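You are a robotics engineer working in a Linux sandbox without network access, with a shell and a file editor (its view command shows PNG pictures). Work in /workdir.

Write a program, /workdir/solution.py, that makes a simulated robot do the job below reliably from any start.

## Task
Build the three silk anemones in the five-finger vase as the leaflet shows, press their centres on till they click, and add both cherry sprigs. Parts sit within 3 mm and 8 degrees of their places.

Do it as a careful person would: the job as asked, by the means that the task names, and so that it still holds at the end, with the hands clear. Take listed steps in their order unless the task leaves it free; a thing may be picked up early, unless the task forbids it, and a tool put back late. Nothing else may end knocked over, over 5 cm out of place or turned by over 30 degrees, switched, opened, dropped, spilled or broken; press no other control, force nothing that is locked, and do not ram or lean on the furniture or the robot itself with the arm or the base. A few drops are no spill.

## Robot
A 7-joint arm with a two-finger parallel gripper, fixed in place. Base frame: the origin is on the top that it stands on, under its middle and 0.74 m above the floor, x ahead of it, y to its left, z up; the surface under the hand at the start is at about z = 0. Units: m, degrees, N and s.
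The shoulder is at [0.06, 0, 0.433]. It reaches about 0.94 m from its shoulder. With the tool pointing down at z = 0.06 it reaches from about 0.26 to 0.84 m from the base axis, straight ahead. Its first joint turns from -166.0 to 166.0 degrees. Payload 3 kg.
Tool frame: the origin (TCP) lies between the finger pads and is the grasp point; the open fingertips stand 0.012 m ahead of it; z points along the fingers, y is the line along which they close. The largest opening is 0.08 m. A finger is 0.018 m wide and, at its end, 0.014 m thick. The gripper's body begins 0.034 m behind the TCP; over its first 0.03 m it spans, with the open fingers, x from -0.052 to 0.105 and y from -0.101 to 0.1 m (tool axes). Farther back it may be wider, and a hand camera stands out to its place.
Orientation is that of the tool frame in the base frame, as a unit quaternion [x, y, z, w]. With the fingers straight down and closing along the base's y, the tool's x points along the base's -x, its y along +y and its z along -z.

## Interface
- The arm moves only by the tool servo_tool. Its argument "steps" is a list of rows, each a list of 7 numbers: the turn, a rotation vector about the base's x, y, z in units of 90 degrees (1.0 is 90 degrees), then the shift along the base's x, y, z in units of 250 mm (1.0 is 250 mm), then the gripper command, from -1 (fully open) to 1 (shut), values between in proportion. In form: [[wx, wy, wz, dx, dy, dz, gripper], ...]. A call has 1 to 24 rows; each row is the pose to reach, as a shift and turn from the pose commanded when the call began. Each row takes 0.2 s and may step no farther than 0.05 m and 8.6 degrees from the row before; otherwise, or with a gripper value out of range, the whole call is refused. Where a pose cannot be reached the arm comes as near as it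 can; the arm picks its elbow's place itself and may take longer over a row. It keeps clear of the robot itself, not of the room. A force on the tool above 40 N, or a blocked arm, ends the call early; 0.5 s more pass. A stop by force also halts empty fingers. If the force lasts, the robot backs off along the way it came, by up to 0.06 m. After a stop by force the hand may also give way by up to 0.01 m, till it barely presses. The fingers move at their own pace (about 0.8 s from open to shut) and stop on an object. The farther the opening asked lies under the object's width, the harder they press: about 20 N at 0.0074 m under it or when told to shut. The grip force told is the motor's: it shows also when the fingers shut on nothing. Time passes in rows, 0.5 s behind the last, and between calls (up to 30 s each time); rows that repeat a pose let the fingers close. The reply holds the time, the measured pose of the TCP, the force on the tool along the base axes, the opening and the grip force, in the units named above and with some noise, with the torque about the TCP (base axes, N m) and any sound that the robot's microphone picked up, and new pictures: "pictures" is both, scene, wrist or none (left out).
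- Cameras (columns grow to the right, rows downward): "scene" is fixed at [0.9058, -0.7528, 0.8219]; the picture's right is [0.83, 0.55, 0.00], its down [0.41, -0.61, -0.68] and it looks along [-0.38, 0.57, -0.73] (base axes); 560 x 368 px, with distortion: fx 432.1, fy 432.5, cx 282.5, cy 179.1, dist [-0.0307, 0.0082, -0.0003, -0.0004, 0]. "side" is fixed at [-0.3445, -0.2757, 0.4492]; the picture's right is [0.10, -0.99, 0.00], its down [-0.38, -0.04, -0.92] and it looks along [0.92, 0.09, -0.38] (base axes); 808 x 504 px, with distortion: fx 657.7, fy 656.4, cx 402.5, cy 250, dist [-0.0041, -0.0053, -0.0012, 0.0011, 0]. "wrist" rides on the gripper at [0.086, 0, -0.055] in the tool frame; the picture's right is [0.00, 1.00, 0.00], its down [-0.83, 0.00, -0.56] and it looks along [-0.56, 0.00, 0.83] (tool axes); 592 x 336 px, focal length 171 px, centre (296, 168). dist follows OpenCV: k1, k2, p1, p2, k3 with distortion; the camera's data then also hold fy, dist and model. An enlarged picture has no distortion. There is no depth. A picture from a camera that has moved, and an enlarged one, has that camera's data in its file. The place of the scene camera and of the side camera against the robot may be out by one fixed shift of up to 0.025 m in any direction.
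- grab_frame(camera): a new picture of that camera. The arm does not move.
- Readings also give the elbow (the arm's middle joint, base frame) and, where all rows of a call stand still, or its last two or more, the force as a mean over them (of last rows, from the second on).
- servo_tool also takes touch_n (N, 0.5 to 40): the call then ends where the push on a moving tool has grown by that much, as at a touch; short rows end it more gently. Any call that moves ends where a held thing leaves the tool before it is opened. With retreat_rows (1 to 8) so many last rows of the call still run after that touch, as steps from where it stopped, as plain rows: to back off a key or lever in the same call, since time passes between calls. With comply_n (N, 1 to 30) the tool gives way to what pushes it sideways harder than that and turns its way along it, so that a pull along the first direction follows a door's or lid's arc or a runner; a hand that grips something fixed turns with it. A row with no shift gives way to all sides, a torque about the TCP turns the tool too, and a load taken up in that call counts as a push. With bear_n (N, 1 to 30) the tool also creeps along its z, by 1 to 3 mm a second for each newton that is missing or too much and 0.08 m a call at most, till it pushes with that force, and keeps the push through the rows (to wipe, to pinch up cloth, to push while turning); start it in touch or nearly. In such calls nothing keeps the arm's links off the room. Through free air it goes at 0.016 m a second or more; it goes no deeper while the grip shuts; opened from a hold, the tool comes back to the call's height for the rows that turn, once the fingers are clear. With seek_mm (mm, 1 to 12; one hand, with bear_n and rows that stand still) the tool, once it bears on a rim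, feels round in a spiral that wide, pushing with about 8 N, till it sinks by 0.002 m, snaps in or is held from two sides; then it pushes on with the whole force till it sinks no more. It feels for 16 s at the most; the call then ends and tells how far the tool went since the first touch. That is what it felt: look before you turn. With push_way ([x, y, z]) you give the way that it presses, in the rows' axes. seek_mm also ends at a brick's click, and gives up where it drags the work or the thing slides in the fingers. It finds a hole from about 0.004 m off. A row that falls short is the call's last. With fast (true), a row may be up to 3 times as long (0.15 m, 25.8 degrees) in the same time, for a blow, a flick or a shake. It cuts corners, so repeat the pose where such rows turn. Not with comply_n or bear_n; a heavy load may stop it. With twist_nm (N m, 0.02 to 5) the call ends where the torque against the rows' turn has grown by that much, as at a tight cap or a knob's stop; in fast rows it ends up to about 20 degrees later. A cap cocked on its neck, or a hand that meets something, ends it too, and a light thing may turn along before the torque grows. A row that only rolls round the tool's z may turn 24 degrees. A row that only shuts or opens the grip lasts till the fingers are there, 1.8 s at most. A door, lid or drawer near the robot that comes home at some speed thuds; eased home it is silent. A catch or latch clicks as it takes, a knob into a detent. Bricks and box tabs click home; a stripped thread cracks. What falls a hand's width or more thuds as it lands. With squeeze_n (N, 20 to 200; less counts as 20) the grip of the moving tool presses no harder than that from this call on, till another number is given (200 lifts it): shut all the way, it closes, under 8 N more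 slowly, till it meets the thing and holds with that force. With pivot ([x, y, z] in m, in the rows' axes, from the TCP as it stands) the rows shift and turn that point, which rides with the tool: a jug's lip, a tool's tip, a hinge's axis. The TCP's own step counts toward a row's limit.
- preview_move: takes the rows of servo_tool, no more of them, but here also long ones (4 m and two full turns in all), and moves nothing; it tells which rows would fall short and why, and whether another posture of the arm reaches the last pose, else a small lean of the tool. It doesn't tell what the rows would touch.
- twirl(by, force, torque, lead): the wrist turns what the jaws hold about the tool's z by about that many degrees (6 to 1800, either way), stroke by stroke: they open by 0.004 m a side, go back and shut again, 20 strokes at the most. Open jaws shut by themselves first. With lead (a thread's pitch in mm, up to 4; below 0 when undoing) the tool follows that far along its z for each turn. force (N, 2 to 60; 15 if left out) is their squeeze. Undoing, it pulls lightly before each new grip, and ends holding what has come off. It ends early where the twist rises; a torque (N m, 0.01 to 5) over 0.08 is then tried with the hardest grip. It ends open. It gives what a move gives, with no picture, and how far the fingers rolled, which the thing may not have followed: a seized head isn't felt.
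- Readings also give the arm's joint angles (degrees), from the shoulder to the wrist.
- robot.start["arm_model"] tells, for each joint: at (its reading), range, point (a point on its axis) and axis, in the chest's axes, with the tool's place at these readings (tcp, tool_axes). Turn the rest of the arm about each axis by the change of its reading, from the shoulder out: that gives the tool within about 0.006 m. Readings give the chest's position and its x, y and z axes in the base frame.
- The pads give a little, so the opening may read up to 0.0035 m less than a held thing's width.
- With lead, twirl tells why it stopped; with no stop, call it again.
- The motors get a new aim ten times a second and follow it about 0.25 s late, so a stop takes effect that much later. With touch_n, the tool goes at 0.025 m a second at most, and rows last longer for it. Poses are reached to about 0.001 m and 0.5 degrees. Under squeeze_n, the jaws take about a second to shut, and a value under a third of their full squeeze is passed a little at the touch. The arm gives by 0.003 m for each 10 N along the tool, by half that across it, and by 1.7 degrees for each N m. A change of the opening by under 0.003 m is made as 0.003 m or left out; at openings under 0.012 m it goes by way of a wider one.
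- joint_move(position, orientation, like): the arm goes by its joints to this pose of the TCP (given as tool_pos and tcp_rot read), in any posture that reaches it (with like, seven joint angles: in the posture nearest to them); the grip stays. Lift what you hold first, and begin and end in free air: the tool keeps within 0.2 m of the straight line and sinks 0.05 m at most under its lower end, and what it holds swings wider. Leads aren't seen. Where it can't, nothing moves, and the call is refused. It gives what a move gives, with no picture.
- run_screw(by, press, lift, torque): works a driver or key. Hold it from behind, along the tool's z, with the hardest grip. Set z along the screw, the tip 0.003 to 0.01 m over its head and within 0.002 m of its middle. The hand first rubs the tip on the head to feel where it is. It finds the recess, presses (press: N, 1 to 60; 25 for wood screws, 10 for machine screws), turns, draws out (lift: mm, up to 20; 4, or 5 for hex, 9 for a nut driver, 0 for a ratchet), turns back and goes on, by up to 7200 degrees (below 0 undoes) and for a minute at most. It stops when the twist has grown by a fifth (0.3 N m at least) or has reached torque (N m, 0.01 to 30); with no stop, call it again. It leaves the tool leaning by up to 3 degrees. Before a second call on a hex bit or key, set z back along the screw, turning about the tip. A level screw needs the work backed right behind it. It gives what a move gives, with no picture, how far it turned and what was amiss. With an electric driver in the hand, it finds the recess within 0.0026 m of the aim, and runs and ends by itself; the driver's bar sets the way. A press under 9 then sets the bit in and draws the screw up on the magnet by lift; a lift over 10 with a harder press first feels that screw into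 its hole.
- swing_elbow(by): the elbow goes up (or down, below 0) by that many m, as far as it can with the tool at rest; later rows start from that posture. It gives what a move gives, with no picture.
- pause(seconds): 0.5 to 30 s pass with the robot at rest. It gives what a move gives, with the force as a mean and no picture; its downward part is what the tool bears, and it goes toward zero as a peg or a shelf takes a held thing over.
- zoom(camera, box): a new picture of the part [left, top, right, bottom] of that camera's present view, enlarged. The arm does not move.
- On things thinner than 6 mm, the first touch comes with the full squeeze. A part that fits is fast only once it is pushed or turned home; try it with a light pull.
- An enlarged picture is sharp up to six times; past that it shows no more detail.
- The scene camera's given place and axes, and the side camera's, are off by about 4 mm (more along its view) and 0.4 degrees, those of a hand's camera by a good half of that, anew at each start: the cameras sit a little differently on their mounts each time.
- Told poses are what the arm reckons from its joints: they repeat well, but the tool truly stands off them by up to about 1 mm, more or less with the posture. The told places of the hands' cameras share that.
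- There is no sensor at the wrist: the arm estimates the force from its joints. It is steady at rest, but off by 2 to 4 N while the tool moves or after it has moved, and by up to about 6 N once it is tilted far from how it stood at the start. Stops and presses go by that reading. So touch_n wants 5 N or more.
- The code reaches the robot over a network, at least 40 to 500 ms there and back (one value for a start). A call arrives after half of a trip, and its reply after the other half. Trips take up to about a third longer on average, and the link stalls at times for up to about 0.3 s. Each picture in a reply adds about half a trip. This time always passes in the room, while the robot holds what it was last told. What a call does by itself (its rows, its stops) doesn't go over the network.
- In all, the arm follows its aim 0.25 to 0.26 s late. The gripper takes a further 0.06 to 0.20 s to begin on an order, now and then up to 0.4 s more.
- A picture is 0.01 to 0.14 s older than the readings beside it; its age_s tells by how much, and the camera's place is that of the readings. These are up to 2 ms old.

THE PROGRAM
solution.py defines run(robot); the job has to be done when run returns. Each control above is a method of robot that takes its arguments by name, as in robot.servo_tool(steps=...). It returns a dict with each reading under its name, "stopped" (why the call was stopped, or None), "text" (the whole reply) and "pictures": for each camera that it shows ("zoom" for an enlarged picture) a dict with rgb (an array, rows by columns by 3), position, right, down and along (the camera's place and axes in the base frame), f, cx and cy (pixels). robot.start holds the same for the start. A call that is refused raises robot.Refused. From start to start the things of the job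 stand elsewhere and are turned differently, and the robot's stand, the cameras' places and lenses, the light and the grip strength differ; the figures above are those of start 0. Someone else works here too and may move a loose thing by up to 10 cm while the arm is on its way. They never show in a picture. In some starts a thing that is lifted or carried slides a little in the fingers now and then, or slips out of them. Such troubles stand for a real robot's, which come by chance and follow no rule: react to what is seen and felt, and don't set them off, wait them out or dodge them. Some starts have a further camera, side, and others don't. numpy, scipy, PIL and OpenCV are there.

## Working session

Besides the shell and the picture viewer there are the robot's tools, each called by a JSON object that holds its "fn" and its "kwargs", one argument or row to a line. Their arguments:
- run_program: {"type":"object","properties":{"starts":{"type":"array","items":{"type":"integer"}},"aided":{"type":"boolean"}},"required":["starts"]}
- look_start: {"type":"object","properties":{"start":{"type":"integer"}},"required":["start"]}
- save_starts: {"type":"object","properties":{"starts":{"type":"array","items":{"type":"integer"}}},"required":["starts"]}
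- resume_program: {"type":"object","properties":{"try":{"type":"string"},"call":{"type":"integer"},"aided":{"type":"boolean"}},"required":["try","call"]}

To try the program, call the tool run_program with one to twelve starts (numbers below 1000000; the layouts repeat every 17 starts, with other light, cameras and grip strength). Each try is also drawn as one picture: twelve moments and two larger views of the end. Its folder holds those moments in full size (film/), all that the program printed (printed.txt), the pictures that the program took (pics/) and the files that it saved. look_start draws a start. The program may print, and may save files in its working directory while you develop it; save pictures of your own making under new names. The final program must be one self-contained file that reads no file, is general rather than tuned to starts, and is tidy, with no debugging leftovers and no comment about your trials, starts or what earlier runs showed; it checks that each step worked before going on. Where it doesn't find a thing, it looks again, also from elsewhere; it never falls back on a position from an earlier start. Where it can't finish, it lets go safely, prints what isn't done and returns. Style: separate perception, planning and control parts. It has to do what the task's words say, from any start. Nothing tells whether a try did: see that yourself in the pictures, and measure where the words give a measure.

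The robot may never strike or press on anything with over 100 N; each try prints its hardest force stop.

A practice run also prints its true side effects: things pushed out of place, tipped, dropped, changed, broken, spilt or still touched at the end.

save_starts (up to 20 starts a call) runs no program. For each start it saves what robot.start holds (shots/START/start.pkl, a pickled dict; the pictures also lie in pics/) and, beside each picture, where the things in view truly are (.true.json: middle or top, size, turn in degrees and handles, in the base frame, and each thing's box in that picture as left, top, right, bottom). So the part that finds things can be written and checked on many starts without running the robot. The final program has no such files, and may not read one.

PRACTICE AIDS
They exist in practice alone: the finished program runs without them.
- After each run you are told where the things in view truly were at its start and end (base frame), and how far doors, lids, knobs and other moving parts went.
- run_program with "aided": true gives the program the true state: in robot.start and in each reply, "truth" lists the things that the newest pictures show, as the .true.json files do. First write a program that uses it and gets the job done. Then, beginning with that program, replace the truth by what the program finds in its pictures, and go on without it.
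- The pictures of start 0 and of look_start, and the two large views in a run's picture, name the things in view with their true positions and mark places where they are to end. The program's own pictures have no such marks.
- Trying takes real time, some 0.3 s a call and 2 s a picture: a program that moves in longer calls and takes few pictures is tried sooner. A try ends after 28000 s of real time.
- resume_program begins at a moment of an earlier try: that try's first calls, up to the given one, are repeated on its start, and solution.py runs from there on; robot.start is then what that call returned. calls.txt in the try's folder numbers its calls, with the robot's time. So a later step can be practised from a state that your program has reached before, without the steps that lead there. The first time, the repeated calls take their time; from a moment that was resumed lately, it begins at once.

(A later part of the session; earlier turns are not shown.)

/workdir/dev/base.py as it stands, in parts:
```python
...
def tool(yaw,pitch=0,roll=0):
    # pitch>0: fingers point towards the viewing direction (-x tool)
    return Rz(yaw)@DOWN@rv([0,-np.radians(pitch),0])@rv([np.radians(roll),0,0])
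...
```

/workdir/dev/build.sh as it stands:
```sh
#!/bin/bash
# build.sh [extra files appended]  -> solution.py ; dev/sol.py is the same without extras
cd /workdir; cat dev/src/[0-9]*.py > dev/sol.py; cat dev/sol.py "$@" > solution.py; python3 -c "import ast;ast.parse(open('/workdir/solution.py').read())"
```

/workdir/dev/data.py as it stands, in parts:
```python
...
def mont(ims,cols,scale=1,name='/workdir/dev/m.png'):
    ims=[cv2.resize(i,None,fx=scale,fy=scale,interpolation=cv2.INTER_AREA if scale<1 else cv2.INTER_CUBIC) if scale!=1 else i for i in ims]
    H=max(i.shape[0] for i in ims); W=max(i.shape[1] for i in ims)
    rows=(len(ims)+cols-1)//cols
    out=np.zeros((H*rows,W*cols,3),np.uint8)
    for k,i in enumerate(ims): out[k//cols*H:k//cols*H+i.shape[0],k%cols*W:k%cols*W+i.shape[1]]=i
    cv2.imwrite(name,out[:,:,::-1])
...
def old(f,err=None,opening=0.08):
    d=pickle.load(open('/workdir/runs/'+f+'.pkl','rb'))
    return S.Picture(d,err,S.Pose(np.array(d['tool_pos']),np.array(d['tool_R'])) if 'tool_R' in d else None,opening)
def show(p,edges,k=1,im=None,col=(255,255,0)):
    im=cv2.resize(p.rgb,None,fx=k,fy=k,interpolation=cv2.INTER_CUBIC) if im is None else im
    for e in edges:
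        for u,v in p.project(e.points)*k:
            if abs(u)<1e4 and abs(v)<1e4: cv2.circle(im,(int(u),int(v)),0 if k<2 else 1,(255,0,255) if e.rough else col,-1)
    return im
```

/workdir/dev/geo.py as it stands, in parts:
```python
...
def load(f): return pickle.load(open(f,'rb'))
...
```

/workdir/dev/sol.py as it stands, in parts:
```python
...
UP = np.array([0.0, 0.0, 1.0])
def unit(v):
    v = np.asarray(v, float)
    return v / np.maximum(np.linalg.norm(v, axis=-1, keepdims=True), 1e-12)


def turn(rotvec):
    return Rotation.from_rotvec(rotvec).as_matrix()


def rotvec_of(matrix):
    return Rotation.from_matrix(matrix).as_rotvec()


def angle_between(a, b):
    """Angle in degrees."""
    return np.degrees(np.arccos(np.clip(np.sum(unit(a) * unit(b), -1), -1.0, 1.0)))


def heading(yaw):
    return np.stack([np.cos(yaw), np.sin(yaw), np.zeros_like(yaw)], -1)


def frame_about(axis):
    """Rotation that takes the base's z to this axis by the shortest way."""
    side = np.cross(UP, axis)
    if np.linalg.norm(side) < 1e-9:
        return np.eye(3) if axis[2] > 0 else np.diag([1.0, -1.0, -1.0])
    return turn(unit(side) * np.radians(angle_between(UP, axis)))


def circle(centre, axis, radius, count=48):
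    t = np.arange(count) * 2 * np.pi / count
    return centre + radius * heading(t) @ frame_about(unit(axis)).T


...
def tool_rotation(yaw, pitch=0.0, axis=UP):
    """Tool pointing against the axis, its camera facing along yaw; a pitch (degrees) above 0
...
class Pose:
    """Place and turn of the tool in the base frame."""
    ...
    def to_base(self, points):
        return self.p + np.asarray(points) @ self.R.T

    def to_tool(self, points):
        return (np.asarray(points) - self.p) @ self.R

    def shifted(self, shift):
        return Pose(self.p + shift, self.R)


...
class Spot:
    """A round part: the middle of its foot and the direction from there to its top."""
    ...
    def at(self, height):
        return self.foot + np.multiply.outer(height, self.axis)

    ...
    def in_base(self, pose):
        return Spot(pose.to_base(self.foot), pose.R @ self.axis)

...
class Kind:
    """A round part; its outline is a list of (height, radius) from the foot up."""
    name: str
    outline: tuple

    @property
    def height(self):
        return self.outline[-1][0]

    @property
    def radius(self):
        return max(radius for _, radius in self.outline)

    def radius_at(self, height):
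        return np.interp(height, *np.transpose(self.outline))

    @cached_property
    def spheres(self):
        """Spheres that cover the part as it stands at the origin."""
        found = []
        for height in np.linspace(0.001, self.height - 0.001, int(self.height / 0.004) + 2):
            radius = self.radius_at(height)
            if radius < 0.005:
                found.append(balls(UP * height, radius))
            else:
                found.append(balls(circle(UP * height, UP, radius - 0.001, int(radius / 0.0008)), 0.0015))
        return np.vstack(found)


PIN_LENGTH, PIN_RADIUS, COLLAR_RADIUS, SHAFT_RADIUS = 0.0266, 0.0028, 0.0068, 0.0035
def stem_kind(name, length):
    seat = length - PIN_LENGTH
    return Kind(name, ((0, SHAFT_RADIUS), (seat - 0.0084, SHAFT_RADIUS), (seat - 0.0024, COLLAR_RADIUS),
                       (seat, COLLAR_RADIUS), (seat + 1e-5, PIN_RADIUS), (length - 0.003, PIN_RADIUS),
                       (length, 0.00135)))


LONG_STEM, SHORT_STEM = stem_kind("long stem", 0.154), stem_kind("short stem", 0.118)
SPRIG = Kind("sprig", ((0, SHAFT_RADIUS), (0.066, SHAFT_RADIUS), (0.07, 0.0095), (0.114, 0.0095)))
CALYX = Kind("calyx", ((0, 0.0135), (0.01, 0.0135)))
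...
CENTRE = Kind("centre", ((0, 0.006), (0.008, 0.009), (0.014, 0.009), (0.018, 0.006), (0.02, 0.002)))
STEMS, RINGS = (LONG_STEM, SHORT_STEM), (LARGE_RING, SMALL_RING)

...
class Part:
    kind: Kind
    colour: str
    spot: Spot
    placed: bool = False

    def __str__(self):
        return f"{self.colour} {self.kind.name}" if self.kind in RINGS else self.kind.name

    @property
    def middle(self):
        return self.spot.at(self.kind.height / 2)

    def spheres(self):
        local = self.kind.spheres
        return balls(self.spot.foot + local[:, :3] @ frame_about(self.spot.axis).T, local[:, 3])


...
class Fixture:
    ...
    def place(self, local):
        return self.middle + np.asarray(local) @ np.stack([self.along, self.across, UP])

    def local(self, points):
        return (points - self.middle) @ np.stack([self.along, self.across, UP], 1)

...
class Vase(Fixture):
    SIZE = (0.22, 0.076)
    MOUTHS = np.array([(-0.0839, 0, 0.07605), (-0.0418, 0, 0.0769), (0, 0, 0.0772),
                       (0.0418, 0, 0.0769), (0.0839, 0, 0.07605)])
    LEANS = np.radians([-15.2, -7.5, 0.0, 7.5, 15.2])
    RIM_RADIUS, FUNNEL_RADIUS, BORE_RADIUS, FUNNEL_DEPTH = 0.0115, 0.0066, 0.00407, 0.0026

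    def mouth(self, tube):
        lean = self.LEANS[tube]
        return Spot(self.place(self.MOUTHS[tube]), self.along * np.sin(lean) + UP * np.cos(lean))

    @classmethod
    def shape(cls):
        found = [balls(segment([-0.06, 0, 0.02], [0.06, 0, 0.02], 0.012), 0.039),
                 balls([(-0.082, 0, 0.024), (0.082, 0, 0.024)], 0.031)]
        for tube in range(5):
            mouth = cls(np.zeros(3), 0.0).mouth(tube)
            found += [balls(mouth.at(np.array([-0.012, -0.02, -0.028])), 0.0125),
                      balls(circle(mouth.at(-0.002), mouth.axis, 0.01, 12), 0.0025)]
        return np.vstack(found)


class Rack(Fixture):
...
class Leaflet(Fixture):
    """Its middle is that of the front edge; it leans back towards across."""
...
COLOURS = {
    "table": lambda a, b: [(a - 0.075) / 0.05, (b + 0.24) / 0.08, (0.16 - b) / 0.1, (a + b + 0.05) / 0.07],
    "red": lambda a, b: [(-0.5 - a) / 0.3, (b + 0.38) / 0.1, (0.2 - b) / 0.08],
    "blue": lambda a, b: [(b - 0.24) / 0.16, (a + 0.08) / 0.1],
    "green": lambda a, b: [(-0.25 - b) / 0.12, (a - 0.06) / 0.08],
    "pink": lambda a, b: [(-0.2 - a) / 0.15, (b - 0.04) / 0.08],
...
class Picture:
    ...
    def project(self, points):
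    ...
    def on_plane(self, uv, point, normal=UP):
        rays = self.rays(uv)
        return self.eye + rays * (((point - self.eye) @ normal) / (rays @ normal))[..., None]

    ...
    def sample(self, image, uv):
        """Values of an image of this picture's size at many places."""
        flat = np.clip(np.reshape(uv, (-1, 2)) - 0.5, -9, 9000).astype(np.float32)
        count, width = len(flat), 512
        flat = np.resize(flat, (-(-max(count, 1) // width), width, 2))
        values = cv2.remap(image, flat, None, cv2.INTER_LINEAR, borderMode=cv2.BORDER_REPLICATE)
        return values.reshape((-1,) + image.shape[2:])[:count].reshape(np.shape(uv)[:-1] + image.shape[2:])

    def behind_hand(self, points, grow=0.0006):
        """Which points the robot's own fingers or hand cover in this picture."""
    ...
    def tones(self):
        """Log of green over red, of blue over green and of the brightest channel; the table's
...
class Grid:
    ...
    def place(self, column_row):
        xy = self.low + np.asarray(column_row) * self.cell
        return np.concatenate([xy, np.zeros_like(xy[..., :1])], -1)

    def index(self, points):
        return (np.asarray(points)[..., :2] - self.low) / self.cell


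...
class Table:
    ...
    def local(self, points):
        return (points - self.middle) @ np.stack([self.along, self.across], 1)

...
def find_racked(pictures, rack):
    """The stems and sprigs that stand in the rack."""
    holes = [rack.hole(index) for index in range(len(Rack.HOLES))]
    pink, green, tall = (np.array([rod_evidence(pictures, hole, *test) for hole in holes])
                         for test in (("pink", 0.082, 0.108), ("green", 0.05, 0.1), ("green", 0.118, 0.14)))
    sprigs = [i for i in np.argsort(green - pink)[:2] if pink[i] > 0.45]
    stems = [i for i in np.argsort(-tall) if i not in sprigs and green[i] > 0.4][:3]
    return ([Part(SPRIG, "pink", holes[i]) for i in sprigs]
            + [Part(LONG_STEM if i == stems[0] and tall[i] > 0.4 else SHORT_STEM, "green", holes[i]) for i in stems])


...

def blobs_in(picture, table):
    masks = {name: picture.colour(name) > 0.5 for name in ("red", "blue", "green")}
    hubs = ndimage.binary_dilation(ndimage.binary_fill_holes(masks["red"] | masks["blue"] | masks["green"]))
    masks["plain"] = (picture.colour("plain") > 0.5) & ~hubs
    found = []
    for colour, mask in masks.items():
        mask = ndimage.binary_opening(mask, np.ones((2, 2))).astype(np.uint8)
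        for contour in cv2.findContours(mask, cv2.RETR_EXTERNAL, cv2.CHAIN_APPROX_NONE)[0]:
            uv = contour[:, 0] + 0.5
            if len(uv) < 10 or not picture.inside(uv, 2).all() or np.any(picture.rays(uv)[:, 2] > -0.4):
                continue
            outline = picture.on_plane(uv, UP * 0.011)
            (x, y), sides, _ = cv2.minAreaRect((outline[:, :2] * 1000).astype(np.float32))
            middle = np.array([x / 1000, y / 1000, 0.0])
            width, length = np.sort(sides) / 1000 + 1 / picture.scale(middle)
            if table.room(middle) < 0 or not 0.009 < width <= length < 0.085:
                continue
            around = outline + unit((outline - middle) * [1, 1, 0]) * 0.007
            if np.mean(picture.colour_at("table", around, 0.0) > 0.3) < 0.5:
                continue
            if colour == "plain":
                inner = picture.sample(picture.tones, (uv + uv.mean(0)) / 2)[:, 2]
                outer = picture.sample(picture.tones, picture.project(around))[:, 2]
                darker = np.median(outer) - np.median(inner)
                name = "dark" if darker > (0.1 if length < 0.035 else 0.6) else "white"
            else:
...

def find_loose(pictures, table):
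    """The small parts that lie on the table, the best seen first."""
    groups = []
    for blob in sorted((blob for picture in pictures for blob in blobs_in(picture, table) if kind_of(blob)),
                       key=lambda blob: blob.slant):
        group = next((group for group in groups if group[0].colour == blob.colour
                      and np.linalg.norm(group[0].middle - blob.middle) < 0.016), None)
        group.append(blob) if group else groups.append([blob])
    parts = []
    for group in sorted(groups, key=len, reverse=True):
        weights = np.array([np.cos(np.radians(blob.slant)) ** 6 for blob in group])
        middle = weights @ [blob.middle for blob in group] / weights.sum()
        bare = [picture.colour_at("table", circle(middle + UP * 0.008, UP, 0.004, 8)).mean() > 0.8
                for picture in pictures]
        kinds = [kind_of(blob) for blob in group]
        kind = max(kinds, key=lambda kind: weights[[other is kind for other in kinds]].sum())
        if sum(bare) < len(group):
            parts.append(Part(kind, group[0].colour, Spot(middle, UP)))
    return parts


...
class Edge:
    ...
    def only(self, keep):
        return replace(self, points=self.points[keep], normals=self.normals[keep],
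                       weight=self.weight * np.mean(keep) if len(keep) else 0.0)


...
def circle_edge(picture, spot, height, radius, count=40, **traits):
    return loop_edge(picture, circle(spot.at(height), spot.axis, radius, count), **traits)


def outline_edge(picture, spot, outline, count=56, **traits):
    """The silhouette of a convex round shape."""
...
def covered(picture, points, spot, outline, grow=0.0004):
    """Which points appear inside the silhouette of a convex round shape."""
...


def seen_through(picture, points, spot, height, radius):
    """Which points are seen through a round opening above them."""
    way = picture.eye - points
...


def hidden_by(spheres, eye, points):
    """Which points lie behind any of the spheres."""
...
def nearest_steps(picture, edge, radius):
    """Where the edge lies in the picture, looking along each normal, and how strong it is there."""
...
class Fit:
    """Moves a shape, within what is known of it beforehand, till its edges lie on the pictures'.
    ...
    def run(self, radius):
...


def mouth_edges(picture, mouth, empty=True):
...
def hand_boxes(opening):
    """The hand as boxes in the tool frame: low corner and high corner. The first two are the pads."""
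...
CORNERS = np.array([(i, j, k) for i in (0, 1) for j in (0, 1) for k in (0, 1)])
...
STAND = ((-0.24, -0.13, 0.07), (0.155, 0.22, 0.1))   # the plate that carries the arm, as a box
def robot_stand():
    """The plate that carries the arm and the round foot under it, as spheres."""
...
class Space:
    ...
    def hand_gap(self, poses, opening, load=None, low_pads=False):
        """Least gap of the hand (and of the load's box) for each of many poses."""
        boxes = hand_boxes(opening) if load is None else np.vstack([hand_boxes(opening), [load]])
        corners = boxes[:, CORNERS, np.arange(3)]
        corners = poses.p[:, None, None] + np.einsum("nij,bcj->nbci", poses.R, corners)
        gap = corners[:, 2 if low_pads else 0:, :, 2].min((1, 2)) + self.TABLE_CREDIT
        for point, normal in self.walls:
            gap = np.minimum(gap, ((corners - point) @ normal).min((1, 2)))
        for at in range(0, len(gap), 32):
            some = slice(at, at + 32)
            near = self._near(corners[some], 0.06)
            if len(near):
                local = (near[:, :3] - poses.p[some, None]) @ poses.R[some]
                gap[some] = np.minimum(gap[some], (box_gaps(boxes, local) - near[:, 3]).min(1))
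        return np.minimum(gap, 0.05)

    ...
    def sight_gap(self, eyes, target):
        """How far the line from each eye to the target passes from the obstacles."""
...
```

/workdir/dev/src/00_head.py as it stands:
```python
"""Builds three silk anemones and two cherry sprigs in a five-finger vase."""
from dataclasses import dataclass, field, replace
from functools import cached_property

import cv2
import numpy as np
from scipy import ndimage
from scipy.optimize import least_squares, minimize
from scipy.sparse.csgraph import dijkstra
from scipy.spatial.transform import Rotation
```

View /workdir/dev/m.png

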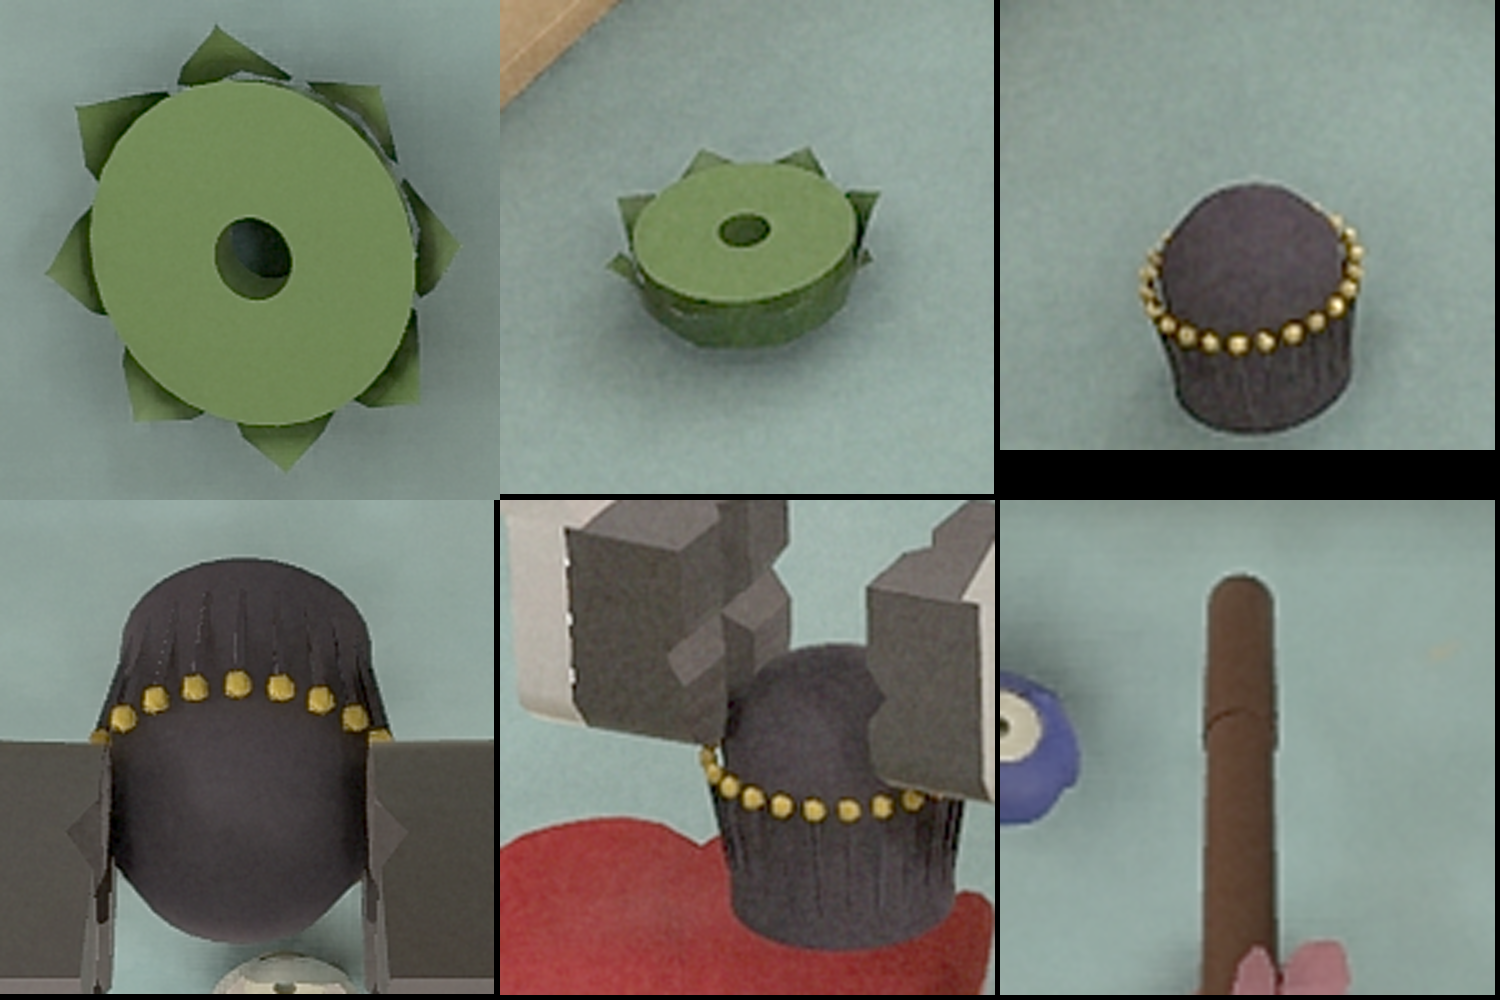

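```bash
cd /workdir/dev; cat > a.py <<'E'
from data import *
from scipy.optimize import least_squares
np.set_printoptions(precision=2,suppress=True,linewidth=200)
err=np.load('err2.npy'); UP=S.UP
p=old('003_start2/b0',err)
for h in (0.006,0.008,0.01):
    c=p.on_plane(p.project(np.array([.22957,-.28263,.008])),UP*h)
    rs=np.arange(0.002,0.015,0.0001); v=np.array([np.median(p.sample(p.smooth,p.project(S.circle(c,UP,r,90)))[:,1]) for r in rs]); g=np.gradient(v)
    print(h,c*1e3,rs[g.argmax()]*1e3,rs[g.argmin()]*1e3)
# centre: fit outline in several pictures
def fitcentre(p,s,spread):
    prof=np.array([.0076,.0076,.0135,.020])
    def outl(q): return [(0,q[0]),(q[2],q[1])]+[(q[2]+(q[3]-q[2])*np.sin(t),q[1]*np.cos(t)) for t in np.linspace(0.2,1.5,7)]
    f=S.Fit(lambda pic,m:[S.outline_edge(pic,s.in_base(m),outl(prof),darker=True)],[p],S.Pose(s.foot,np.eye(3)),spread).run(0.005)
    s=s.in_base(f.move); print(s.foot*1e3,f.support,p.tool.to_tool(s.foot)*1e3)
    e=[S.outline_edge(p,s,outl(prof),100),S.circle_edge(p,s,0.0115,0.0085,48,rough=True)]
    im=show(p,e,3); u,v=(p.project(s.at(.01))*3).astype(int)
    return (255*(im[max(v-280,0):v+280,u-250:u+250]/255)**0.6).astype(np.uint8)
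ims=[fitcentre(old('003_start2/a5',err),S.Spot(np.array([.49,-.239,0]),UP),[.005,.005,0,0,0,0])]
p=old('005_start2/centre0',err,0.0154); ims.append(fitcentre(p,S.Spot(np.array([.49,-.239,0]),UP),[.005,.005,0,0,0,0]))
p=old('005_start2/centre1',err,0.0154); ims.append(fitcentre(p,S.Spot(p.tool.to_base([0,0,.026]),UP),[.005,.005,0,0,0,0]))
mont(ims,3)
E
python3 a.py
```

```text
0.006 [ 229.93 -282.24    6.  ] 3.2999999999999976 13.69999999999998
0.008 [ 229.57 -282.63    8.  ] 3.199999999999998 13.59999999999998
0.01 [ 229.21 -283.02   10.  ] 3.199999999999998 13.49999999999998
[ 489.47 -238.53    0.  ] 0.2838642459724464 [ -0.13  -0.94 140.3 ]
[ 490.06 -239.85    0.  ] 0.35969528333937867 [-2.21 -0.43 26.54]
[ 395.4  -279.68  199.2 ] 0.3451127068610335 [-0.95 -0.28 26.  ]
```

View /workdir/dev/m.png

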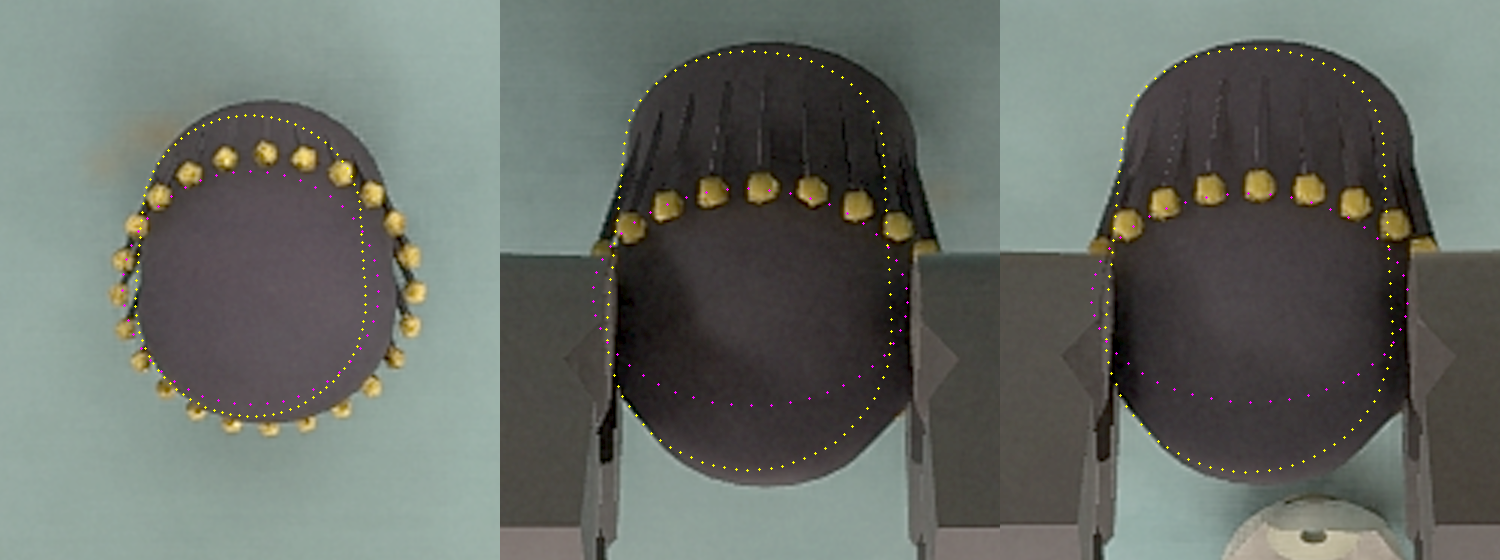

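```bash
cd /workdir/dev; cat > a.py <<'E'
from data import *
from scipy.optimize import least_squares
from scipy import ndimage
np.set_printoptions(precision=2,suppress=True,linewidth=200)
err=np.load('err2.npy'); UP=S.UP
P=[old('003_start2/a5',err),old('005_start2/centre0',err,0.0154),old('005_start2/centre1',err,0.0154)]
feet=np.array([[.4898,-.2393,0],[.4903,-.2393,0],P[2].tool.to_base([0,0,.026])])
H=np.array([0,4,8,12,14,16,18,19,20])*1e-3
r=np.array([8.5,8.6,8.7,8.6,8,7,5,3.5,1.5])*1e-3
beads=[]
for p,f in zip(P,feet):
    m=(p.tones[...,1]<-0.6)&(p.tones[...,0]<0); l,n=ndimage.label(m); c=np.array(ndimage.center_of_mass(m,l,range(1,n+1)))[:,::-1]+.5; a=np.bincount(l.ravel())[1:]
    X=p.on_plane(c,f+UP*.012); k=(np.abs(np.linalg.norm((X-f)[:,:2],axis=1)-.0096)<.002)&(a>0.6*np.percentile(a[np.linalg.norm((X-f)[:,:2],axis=1)<.012],80)); beads.append(c[k]); print(k.sum())
x=np.r_[feet[:,:2].ravel(),r,.0096,.012]
def un(x): return [S.Spot(np.array([*x[2*i:2*i+2],feet[i,2]]),UP) for i in range(3)],list(zip(H,x[6:15]))
for rad in (6,4,3,2,2):
    ss,o=un(x); M=[]
    for p,s in zip(P,ss):
        e=S.outline_edge(p,s,o,120,darker=True); e=e.only(~p.behind_hand(e.points)); q,w=S.nearest_steps(p,e,rad)
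        loc=e.points-s.foot; M.append((p,loc,q,e.normals,w))
    def res(y):
        ss,o=un(y); out=[]
        for (p,loc,q,n,w),s,b in zip(M,ss,beads):
            k=np.interp(loc[:,2],H,y[6:15])/np.interp(loc[:,2],H,x[6:15]); L=loc*np.c_[k,k,np.ones(len(k))]
            out.append(((p.project(s.foot+L)-q)*n).sum(1)*w)
            X=p.on_plane(b,s.at(y[16])); out.append((np.linalg.norm((X-s.foot)[:,:2],axis=1)-y[15])*2e4)
        out.append(np.diff(y[6:12],2)*300)
        return np.concatenate(out)
    x=least_squares(res,x,loss='cauchy',f_scale=0.7,x_scale=1e-3).x
print(x*1e3); ss,o=un(x); ims=[]
for p,s in zip(P,ss):
    print(p.tool.to_tool(s.foot)*1e3)
    e=[S.outline_edge(p,s,o,100),S.circle_edge(p,s,x[16],x[15],48,rough=True)]
    im=show(p,e,3); u,v=(p.project(s.at(.01))*3).astype(int)
    ims.append((255*(im[max(v-280,0):v+280,u-250:u+250]/255)**0.6).astype(np.uint8))
mont(ims,3,0.7)
E
python3 a.py
```

```text
11
7
7
[  490.49  -239.59   489.04  -239.12   393.7   -279.01     8.84     8.76     8.68     8.61     8.53     8.45     5.36 -2092.36 -1668.41     9.45    13.37]
[  0.89   0.13 140.3 ]
[-1.19  0.29 26.57]
[ 0.75  0.39 26.  ]
```

View /workdir/dev/m.png

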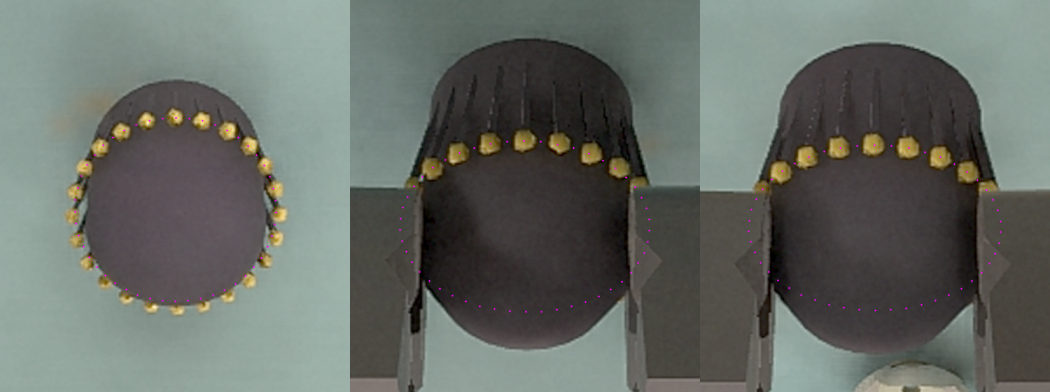

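```bash
cd /workdir/dev; sed -i 's/out.append(np.diff(y\[6:12\],2)\*300)/out.append(np.diff(y[6:11],2)*1000); out.append((y[6:15]-r)*300)/; s/^r=np.array.*/r=np.array([8.6,8.6,8.6,8.6,8.5,7.6,5.8,4.3,2.0])*1e-3/' a.py; python3 a.py
```

```text
11
7
7
[ 489.73 -239.61  490.27 -238.83  395.63 -278.79    8.47    7.76    9.46    8.79    8.79    7.85    6.43    4.3     2.      9.55   11.85]
[  0.12   0.15 140.3 ]
[-2.43  0.58 26.53]
[-1.18  0.61 26.  ]
```

View /workdir/dev/m.png

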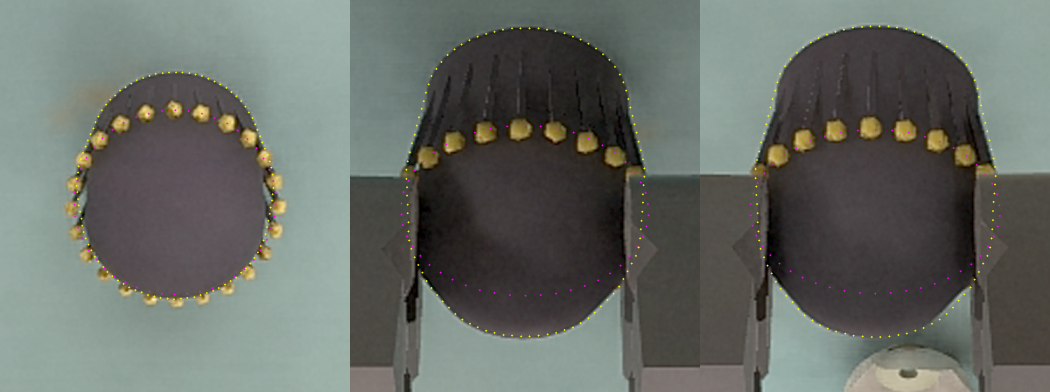

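```bash
cd /workdir/dev; python3 - <<'E'
s=open('src/15_things.py').read()
s=s.replace('''    """A round part; its outline is a list of (height, radius) from the foot up."""
    name: str
    outline: tuple
''','''    """A round part; its outline is a list of (height, radius) from the foot up."""
    name: str
    outline: tuple
    hold: float              # the height on it to which the fingertips reach
    widths: tuple            # the least and the most that the grip reads on it
    rise: float = 0.0        # how much it adds to the stack on a pin
''')
s=s.replace('''                       (length, 0.00135)))''','''                       (length, 0.00135)), seat + 0.002, (0.001, 0.009))''')
a=s.index("SPRIG = Kind"); b=s.index("STEMS, RINGS")
s=s[:a]+'''SPRIG = Kind("sprig", ((0, SHAFT_RADIUS), (0.066, SHAFT_RADIUS), (0.07, 0.0095), (0.114, 0.0095)),
             0.099, (0.004, 0.023))
CALYX = Kind("calyx", ((0, 0.01), (0.01, 0.0137)), 0.002, (0.021, 0.031), 0.01)
LARGE_RING = Kind("large ring", ((0, 0.013), (0.006, 0.022), (0.013, 0.028), (0.018, 0.03)),
                  0.005, (0.05, 0.064), 0.0036)
SMALL_RING = Kind("small ring", ((0, 0.012), (0.006, 0.018), (0.012, 0.0215), (0.016, 0.0225)),
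                  0.0095, (0.037, 0.049), 0.0036)
CENTRE = Kind("centre", ((0, 0.0085), (0.012, 0.0088), (0.014, 0.0086), (0.016, 0.0078), (0.018, 0.0062),
                         (0.019, 0.0044), (0.02, 0.0015)), 0.008, (0.012, 0.021), 0.02)
HUB_RADIUS, HOLE_RADIUS = 0.0105, 0.0032
'''+s[b:]
s=s.replace('''    placed: bool = False
''','''    sunk: float = 0.0        # how much of its foot is hidden in the rack or the vase
''')
s=s.replace("FUNNEL_DEPTH = 0.0115, 0.0066, 0.00407, 0.0026","FUNNEL_DEPTH = 0.0115, 0.0066, 0.00407, 0.0026\n    DEPTH = 0.035")
open('src/15_things.py','w').write(s)
s=open('src/22_survey.py').read()
s=s.replace('''    return ([Part(SPRIG, "pink", holes[i]) for i in sprigs]
            + [Part(LONG_STEM if i == stems[0] and tall[i] > 0.4 else SHORT_STEM, "green", holes[i]) for i in stems])''',
'''    kinds = {i: LONG_STEM if i == stems[0] and tall[i] > 0.4 else SHORT_STEM for i in stems}
    return [Part(kinds.get(i, SPRIG), "green" if i in kinds else "pink", holes[i], Rack.HEIGHT - Rack.FLOOR)
            for i in stems + sprigs]''')
s=s.replace("def blobs_in(picture, table):","def blobs_in(picture, table, blockers):")
s=s.replace("picture.on_plane(uv, UP * 0.011)",'picture.on_plane(uv, UP * (0.014 if colour in ("red", "blue") else 0.011))')
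s=s.replace('''            around = outline +''','''            if hidden_by(blockers, picture.eye, outline[::3]).mean() > 0.45 or picture.behind_hand(outline).any():
                continue
            around = outline +''')
s=s.replace("def find_loose(pictures, table):","def find_loose(pictures, table, blockers):").replace("blobs_in(picture, table) if","blobs_in(picture, table, blockers) if")
open('src/22_survey.py','w').write(s)
s=open('src/30_kinematics.py').read()
s=s.replace("np.vstack([hand_boxes(opening), [load]])","np.vstack([hand_boxes(opening), load])").replace("(and of the load's box)","(and of the load's boxes)")
open('src/30_kinematics.py','w').write(s)
E
cat > src/26_parts.py <<'E'


def rod_edges(picture, spot, pieces, low, **traits):
    """The silhouette of convex pieces on one axis, from a height up; each piece has a weight."""
    edges = []
    for outline, weight in pieces:
        if outline[-1][0] > low + 0.002:
            cut = ((low, outline[0][1]),) + outline[1:] if outline[0][0] < low else outline
            edge = outline_edge(picture, spot, cut, **traits)
            keep = (edge.points - spot.foot) @ spot.axis > (low + 0.0005 if low else -1)
            for other, _ in pieces:
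                if other is not outline and other[-1][0] > low + 0.002:
                    keep &= ~covered(picture, edge.points, spot, other)
            edges.append(replace(edge.only(keep), weight=weight))
    return edges


def part_edges(picture, part, spot):
    """The edges of a part that stands at this spot."""
    kind = part.kind
    if kind in STEMS:
        shaft = ((0, SHAFT_RADIUS), kind.outline[1])
        return rod_edges(picture, spot, [(shaft, 0.35), (kind.outline[1:4], 0.25), (kind.outline[4:], 0.4)],
                         part.sunk, colour="green")
    if kind is SPRIG:
        head = outline_edge(picture, spot, kind.outline[2:], colour="pink", weight=0.3, rough=True)
        shaft = rod_edges(picture, spot, [(((0, 0.0037), (0.066, SHAFT_RADIUS)), 1.0)], part.sunk, darker=True)[0]
        shaft = shaft.only(~covered(picture, shaft.points, spot, kind.outline[2:], 0.003))
        return [head, replace(shaft, weight=1.0)]
    if kind is CENTRE:
        return [outline_edge(picture, spot, kind.outline, darker=True)]
    hole = circle_edge(picture, spot, kind.rise, HOLE_RADIUS, 24, darker=True, weight=0.4)
    if kind is CALYX:
        return [circle_edge(picture, spot, kind.rise, 0.0135, 64, colour="green", weight=0.6), hole]
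    hub = circle_edge(picture, spot, kind.rise, HUB_RADIUS, 48, weight=0.6)
    petals = outline_edge(picture, spot, [(height - 0.001, radius - 0.001) for height, radius in kind.outline[1:]],
                          colour=part.colour if part.colour in COLOURS else "plain", weight=0.6, rough=True)
    return [petals] + [edge.only(seen_through(picture, edge.points, spot, kind.height - 0.001, kind.radius - 0.001))
                       for edge in (hub, hole)]


def fit_part(part, pictures, frame, spread, radius, blockers=()):
    """Where the pictures show the part, and the fit."""
    fit = Fit(lambda picture, move: part_edges(picture, part, part.spot.in_base(move)),
              pictures, frame, spread, blockers=blockers).run(radius)
    return part.spot.in_base(fit.move), fit


def fit_mouth(mouth, pictures, radius, blockers=()):
    fit = Fit(lambda picture, move: mouth_edges(picture, mouth.in_base(move)), pictures,
              Pose(mouth.foot, np.eye(3)), [radius / 2, radius / 2, 0.0002, 0, 0, 0], blockers=blockers).run(radius)
    return mouth.in_base(fit.move), fit


def fit_pin(stack, pictures, radius, blockers=()):
    """Where the stem stands, seen by its pin and by the topmost of the parts on it."""
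    stem, top = stack[0], stack[-1]

    def edges_of(picture, move):
        spot = stem.spot.in_base(move)
        if top is stem:
            return part_edges(picture, stem, spot)
        pin = stem.kind.outline[4:]
        low = (top.spot.at(top.kind.rise) - stem.spot.foot) @ stem.spot.axis
        edges = rod_edges(picture, spot, [(pin, 1.0)], low, colour="green")
        return edges + [replace(edge, weight=edge.weight * 0.5).only(~covered(picture, edge.points, spot, pin))
                        for edge in part_edges(picture, top, top.spot.in_base(move))]
    frame = Pose(stem.spot.at(stem.sunk), frame_about(stem.spot.axis))
    fit = Fit(edges_of, pictures, frame, [radius / 4, radius / 4, 0.0003, 0.7, 0.7, 0], blockers=blockers).run(radius)
    return stem.spot.in_base(fit.move), fit


def fit_on_pin(part, stem, pictures, blockers=()):
    """How high and how level a part sits on a pin."""
    def edges_of(picture, move):
        return [edge.only(~covered(picture, edge.points, stem.spot, stem.kind.outline[4:]) | (part.kind is CENTRE))
                for edge in part_edges(picture, part, part.spot.in_base(move))]
    frame = Pose(part.spot.foot, frame_about(stem.spot.axis))
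    fit = Fit(edges_of, pictures, frame, [0.0003, 0.0003, 0.005, 5, 5, 0], blockers=blockers).run(0.008)
    return part.spot.in_base(fit.move), fit


# ======================================================================================
# Perception: what is known of the room
# ======================================================================================

@dataclass
class Scene:
    table: Table
    vase: Vase = None
    rack: Rack = None
    leaflet: Leaflet = None
    loose: list = field(default_factory=list)
    stacks: list = field(default_factory=lambda: [[] for _ in range(5)])   # what each tube holds, from below

    @property
    def parts(self):
        return self.loose + [part for stack in self.stacks for part in stack]

    def spheres(self, without=()):
        things = [thing for thing in [self.vase, self.rack, self.leaflet] + self.parts
                  if thing is not None and not any(thing is other for other in without)]
        return np.vstack([robot_stand()] + [thing.spheres() for thing in things])

    def walls(self):
        """The room's walls run along the table behind the leaflet and past the end it stands at."""
        table = self.table
        along, across = np.sign(table.local(self.leaflet.middle + self.leaflet.across * Leaflet.DEPTH))
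        plate = np.array(STAND)[CORNERS, np.arange(3)]
        end = max(table.half[0] + 0.07, (along * table.local(plate)[:, 0]).max() + 0.03)
        return [(table.place(0.0, across * table.half[1]), -across * table.across),
                (table.place(along * end, 0.0), -along * table.along)]

    def seat(self, tube, kind):
        """Where the next part of this tube belongs."""
        stack = self.stacks[tube]
        if not stack:
            mouth = self.vase.mouth(tube)
            return Spot(mouth.at(-Vase.DEPTH), mouth.axis)
        stem = stack[0]
        return Spot(stem.spot.at(stem.kind.height - PIN_LENGTH + sum(part.kind.rise for part in stack)),
                    stem.spot.axis)

    def move_stack(self, tube, move):
        for part in self.stacks[tube]:
            part.spot = part.spot.in_base(move)

    def move_vase(self, vase):
        spin = turn(UP * ((vase.yaw - self.vase.yaw + np.pi / 2) % np.pi - np.pi / 2))
        move = Pose(vase.middle - spin @ self.vase.middle, spin)
        self.vase = Vase(vase.middle, self.vase.yaw + rotvec_of(spin)[2])
        for tube in range(5):
            self.move_stack(tube, move)
E
cat > src/34_plans.py <<'E'


# ======================================================================================
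# Planning: views, grasps and placings
# ======================================================================================

YAWS = np.radians(np.arange(0.0, 360.0, 10.0))
HOVER = 0.045


@dataclass
class Plan:
    """A pose in free air with its posture, and the pose that the hand goes on to from there."""
    cost: float
    q: np.ndarray
    ready: Pose
    work: Pose = None
    pitch: float = 0.0


def pose_holding(held, target, near):
    """The tool's pose that puts a spot given in tool axes on the target, turned least from near."""
    axis = near @ held.axis
    R = turn(unit(np.cross(axis, target.axis)) * np.radians(angle_between(axis, target.axis))) @ near
    return Pose(target.foot - R @ held.foot, R)


def grip_height(kind, pitch):
    """The height on the part's axis at which the TCP holds it."""
    return kind.hold + 0.012 * np.cos(np.radians(pitch)) + 0.009 * abs(np.sin(np.radians(pitch)))


def held_spot(kind, pitch):
    """Where a part lies in tool axes when it is grasped at this pitch."""
    axis = UP @ tool_rotation(0.0, pitch)
    return Spot(-axis * grip_height(kind, pitch), axis)


def open_width(kind):
    return min(0.08, max(0.024, kind.widths[1] + 0.012))


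def load_boxes(kind, held):
    """Boxes in tool axes round a held part."""
    boxes = []
    for low, high in sliding_window_view(np.linspace(0, kind.height, int(kind.height / 0.03) + 2), 2):
        radius = kind.radius_at(np.linspace(low, high, 9)).max()
        points = np.vstack([circle(held.at(height), held.axis, radius, 12) for height in (low, high)])
        boxes.append((points.min(0), points.max(0)))
    return np.array(boxes)


def crowding(gap, roomy):
    return np.maximum(0, 1 - gap / roomy) ** 2


class Planner:
    """Chooses among the ways to hold the hand: in reach, clear of things, with a free view."""

    def __init__(self, kinematics, mount):
        self.kin, self.mount = kinematics, mount

    def _best(self, space, ready, work, costs, opening, near, pitch=0.0):
        best = None
        for i in np.argsort(costs):
            if not np.isfinite(costs[i]) or (best and costs[i] >= best.cost - 0.05):
                break
            poses = [Pose(pose.p[i], pose.R[i]) for pose in (ready, work) if pose]
            posture = space.posture(poses, opening, near)
            if posture and (best is None or costs[i] + posture[0] < best.cost):
                best = Plan(costs[i] + posture[0], posture[1], poses[0], poses[-1], pitch)
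        return best

    def _sight(self, space, poses, target):
        return space.sight_gap(poses.p + poses.R @ self.mount.p, target)

    def view(self, space, target, distance, yaws, slants, aheads, near, opening=0.08, costs=0.0):
        """A pose that shows the target from one of these yaws and slants (degrees from upright),
        with the line of sight one of these angles ahead of the tool's axis."""
        yaw, slant, ahead = (a.ravel() for a in np.meshgrid(yaws, slants, aheads, indexing="ij"))
        costs = np.repeat(np.broadcast_to(costs, len(yaws)), len(slants) * len(aheads))
        R = tool_rotation(yaw, slant - ahead)
        eyes = target + distance * (UP * np.cos(np.radians(slant))[:, None]
                                    - heading(yaw) * np.sin(np.radians(slant))[:, None])
        poses = Pose(eyes - R @ self.mount.p, R)
        gaps = space.hand_gap(poses, opening)
        first = eyes + 0.8 * (target - eyes)
        sight = np.array([space.sight_gap(eye[None], end)[0] for eye, end in zip(eyes, first)])
        costs = costs + 0.01 * (np.abs(slant - slants[0]) + np.abs(ahead - aheads[0])) + 2 * crowding(sight, 0.02)
        return self._best(space, poses, None, np.where(gaps > 0.02, costs, np.inf), opening, near)

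    def grasp(self, space, part, pitch, near, avoid=None):
        """The hand over the part and round it; the space holds everything but the part."""
        kind, spot = part.kind, part.spot
        R = tool_rotation(YAWS, pitch, spot.axis)
        work = Pose(np.tile(spot.at(grip_height(kind, pitch)), (len(YAWS), 1)), R)
        back = np.broadcast_to(spot.axis, work.p.shape) if part.sunk else -R[:, :, 2]
        ready, opening = work.shifted(back * HOVER), open_width(kind)
        gaps = np.min([space.hand_gap(work.shifted(back * HOVER * share), opening, low_pads=True)
                       for share in (0, 0.5, 1)], 0)
        seen = spot.at(0.05 if kind is SPRIG else kind.height - 0.006)
        costs = (3 * crowding(gaps, 0.02) + 2 * crowding(self._sight(space, ready, seen + UP * 0.004), 0.012)
                 + 2 * crowding(self._sight(space, work, seen + UP * 0.004), 0.012))
        if avoid is not None:
            costs += 3 * (R[:, :, 0] @ avoid[:, 0] > 0.6)
        return self._best(space, ready, work, np.where(gaps > 0.003, costs, np.inf), opening, near, pitch)

    def placing(self, space, kind, held, entry, depths, near, avoid=None):
        """The held part over an entry (a pin's tip or a tube's mouth), and as deep as it may go.

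        Depths are those of its foot under the entry: where it waits (below 0), the least at which
        it may be let go, and where it sits home.
        """
        upright = frame_about(held.axis * [-1, 1, -1]).T @ np.diag([-1.0, 1.0, -1.0])
        R = frame_about(entry.axis) @ turn(YAWS[:, None] * UP) @ upright
        level = Pose(entry.foot - R @ held.foot, R)
        wait, least, home = depths
        ready, width = level.shifted(-entry.axis * wait), open_width(kind)
        depth, gaps = np.full(len(YAWS), np.nan), space.hand_gap(ready, width, load_boxes(kind, held))
        for deeper in np.linspace(least, home, 5):
            gap = space.hand_gap(level.shifted(-entry.axis * deeper), width)
            goes = (gap > 0.005) | ((deeper == least) & (gap > 0.001))
            goes &= np.isfinite(depth) | (deeper == least)
            depth, gaps = np.where(goes, deeper, depth), np.where(deeper == least, np.minimum(gaps, gap), gaps)
        costs = (3 * crowding(gaps, 0.015) + (home - depth) * 20
                 + 3 * crowding(self._sight(space, ready, entry.at(0.004)), 0.008))
        if avoid is not None:
            costs += 3 * (R[:, :, 0] @ avoid[:, 0] > 0.6)
        work = level.shifted(-entry.axis * np.nan_to_num(depth)[:, None])
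        return self._best(space, ready, work, np.where(np.isfinite(depth) & (gaps > 0), costs, np.inf), width, near)
E
sed -i 's/^from scipy import ndimage/from numpy.lib.stride_tricks import sliding_window_view\nfrom scipy import ndimage/' src/00_head.py
./build.sh; python3 -c "
import sol as S,numpy as np
for p in (0,20,-30):
    h=S.held_spot(S.CALYX,p); up=S.frame_about(h.axis*[-1,1,-1]).T@np.diag([-1.,1,-1]); print(h.axis,np.abs(up-S.tool_rotation(0.,p)).max())
"
```

```text
[ 0.  0. -1.] 0.0
[-0.34202014  0.         -0.93969262] 5.551115123125783e-17
[ 0.5        0.        -0.8660254] 1.1102230246251565e-16
```

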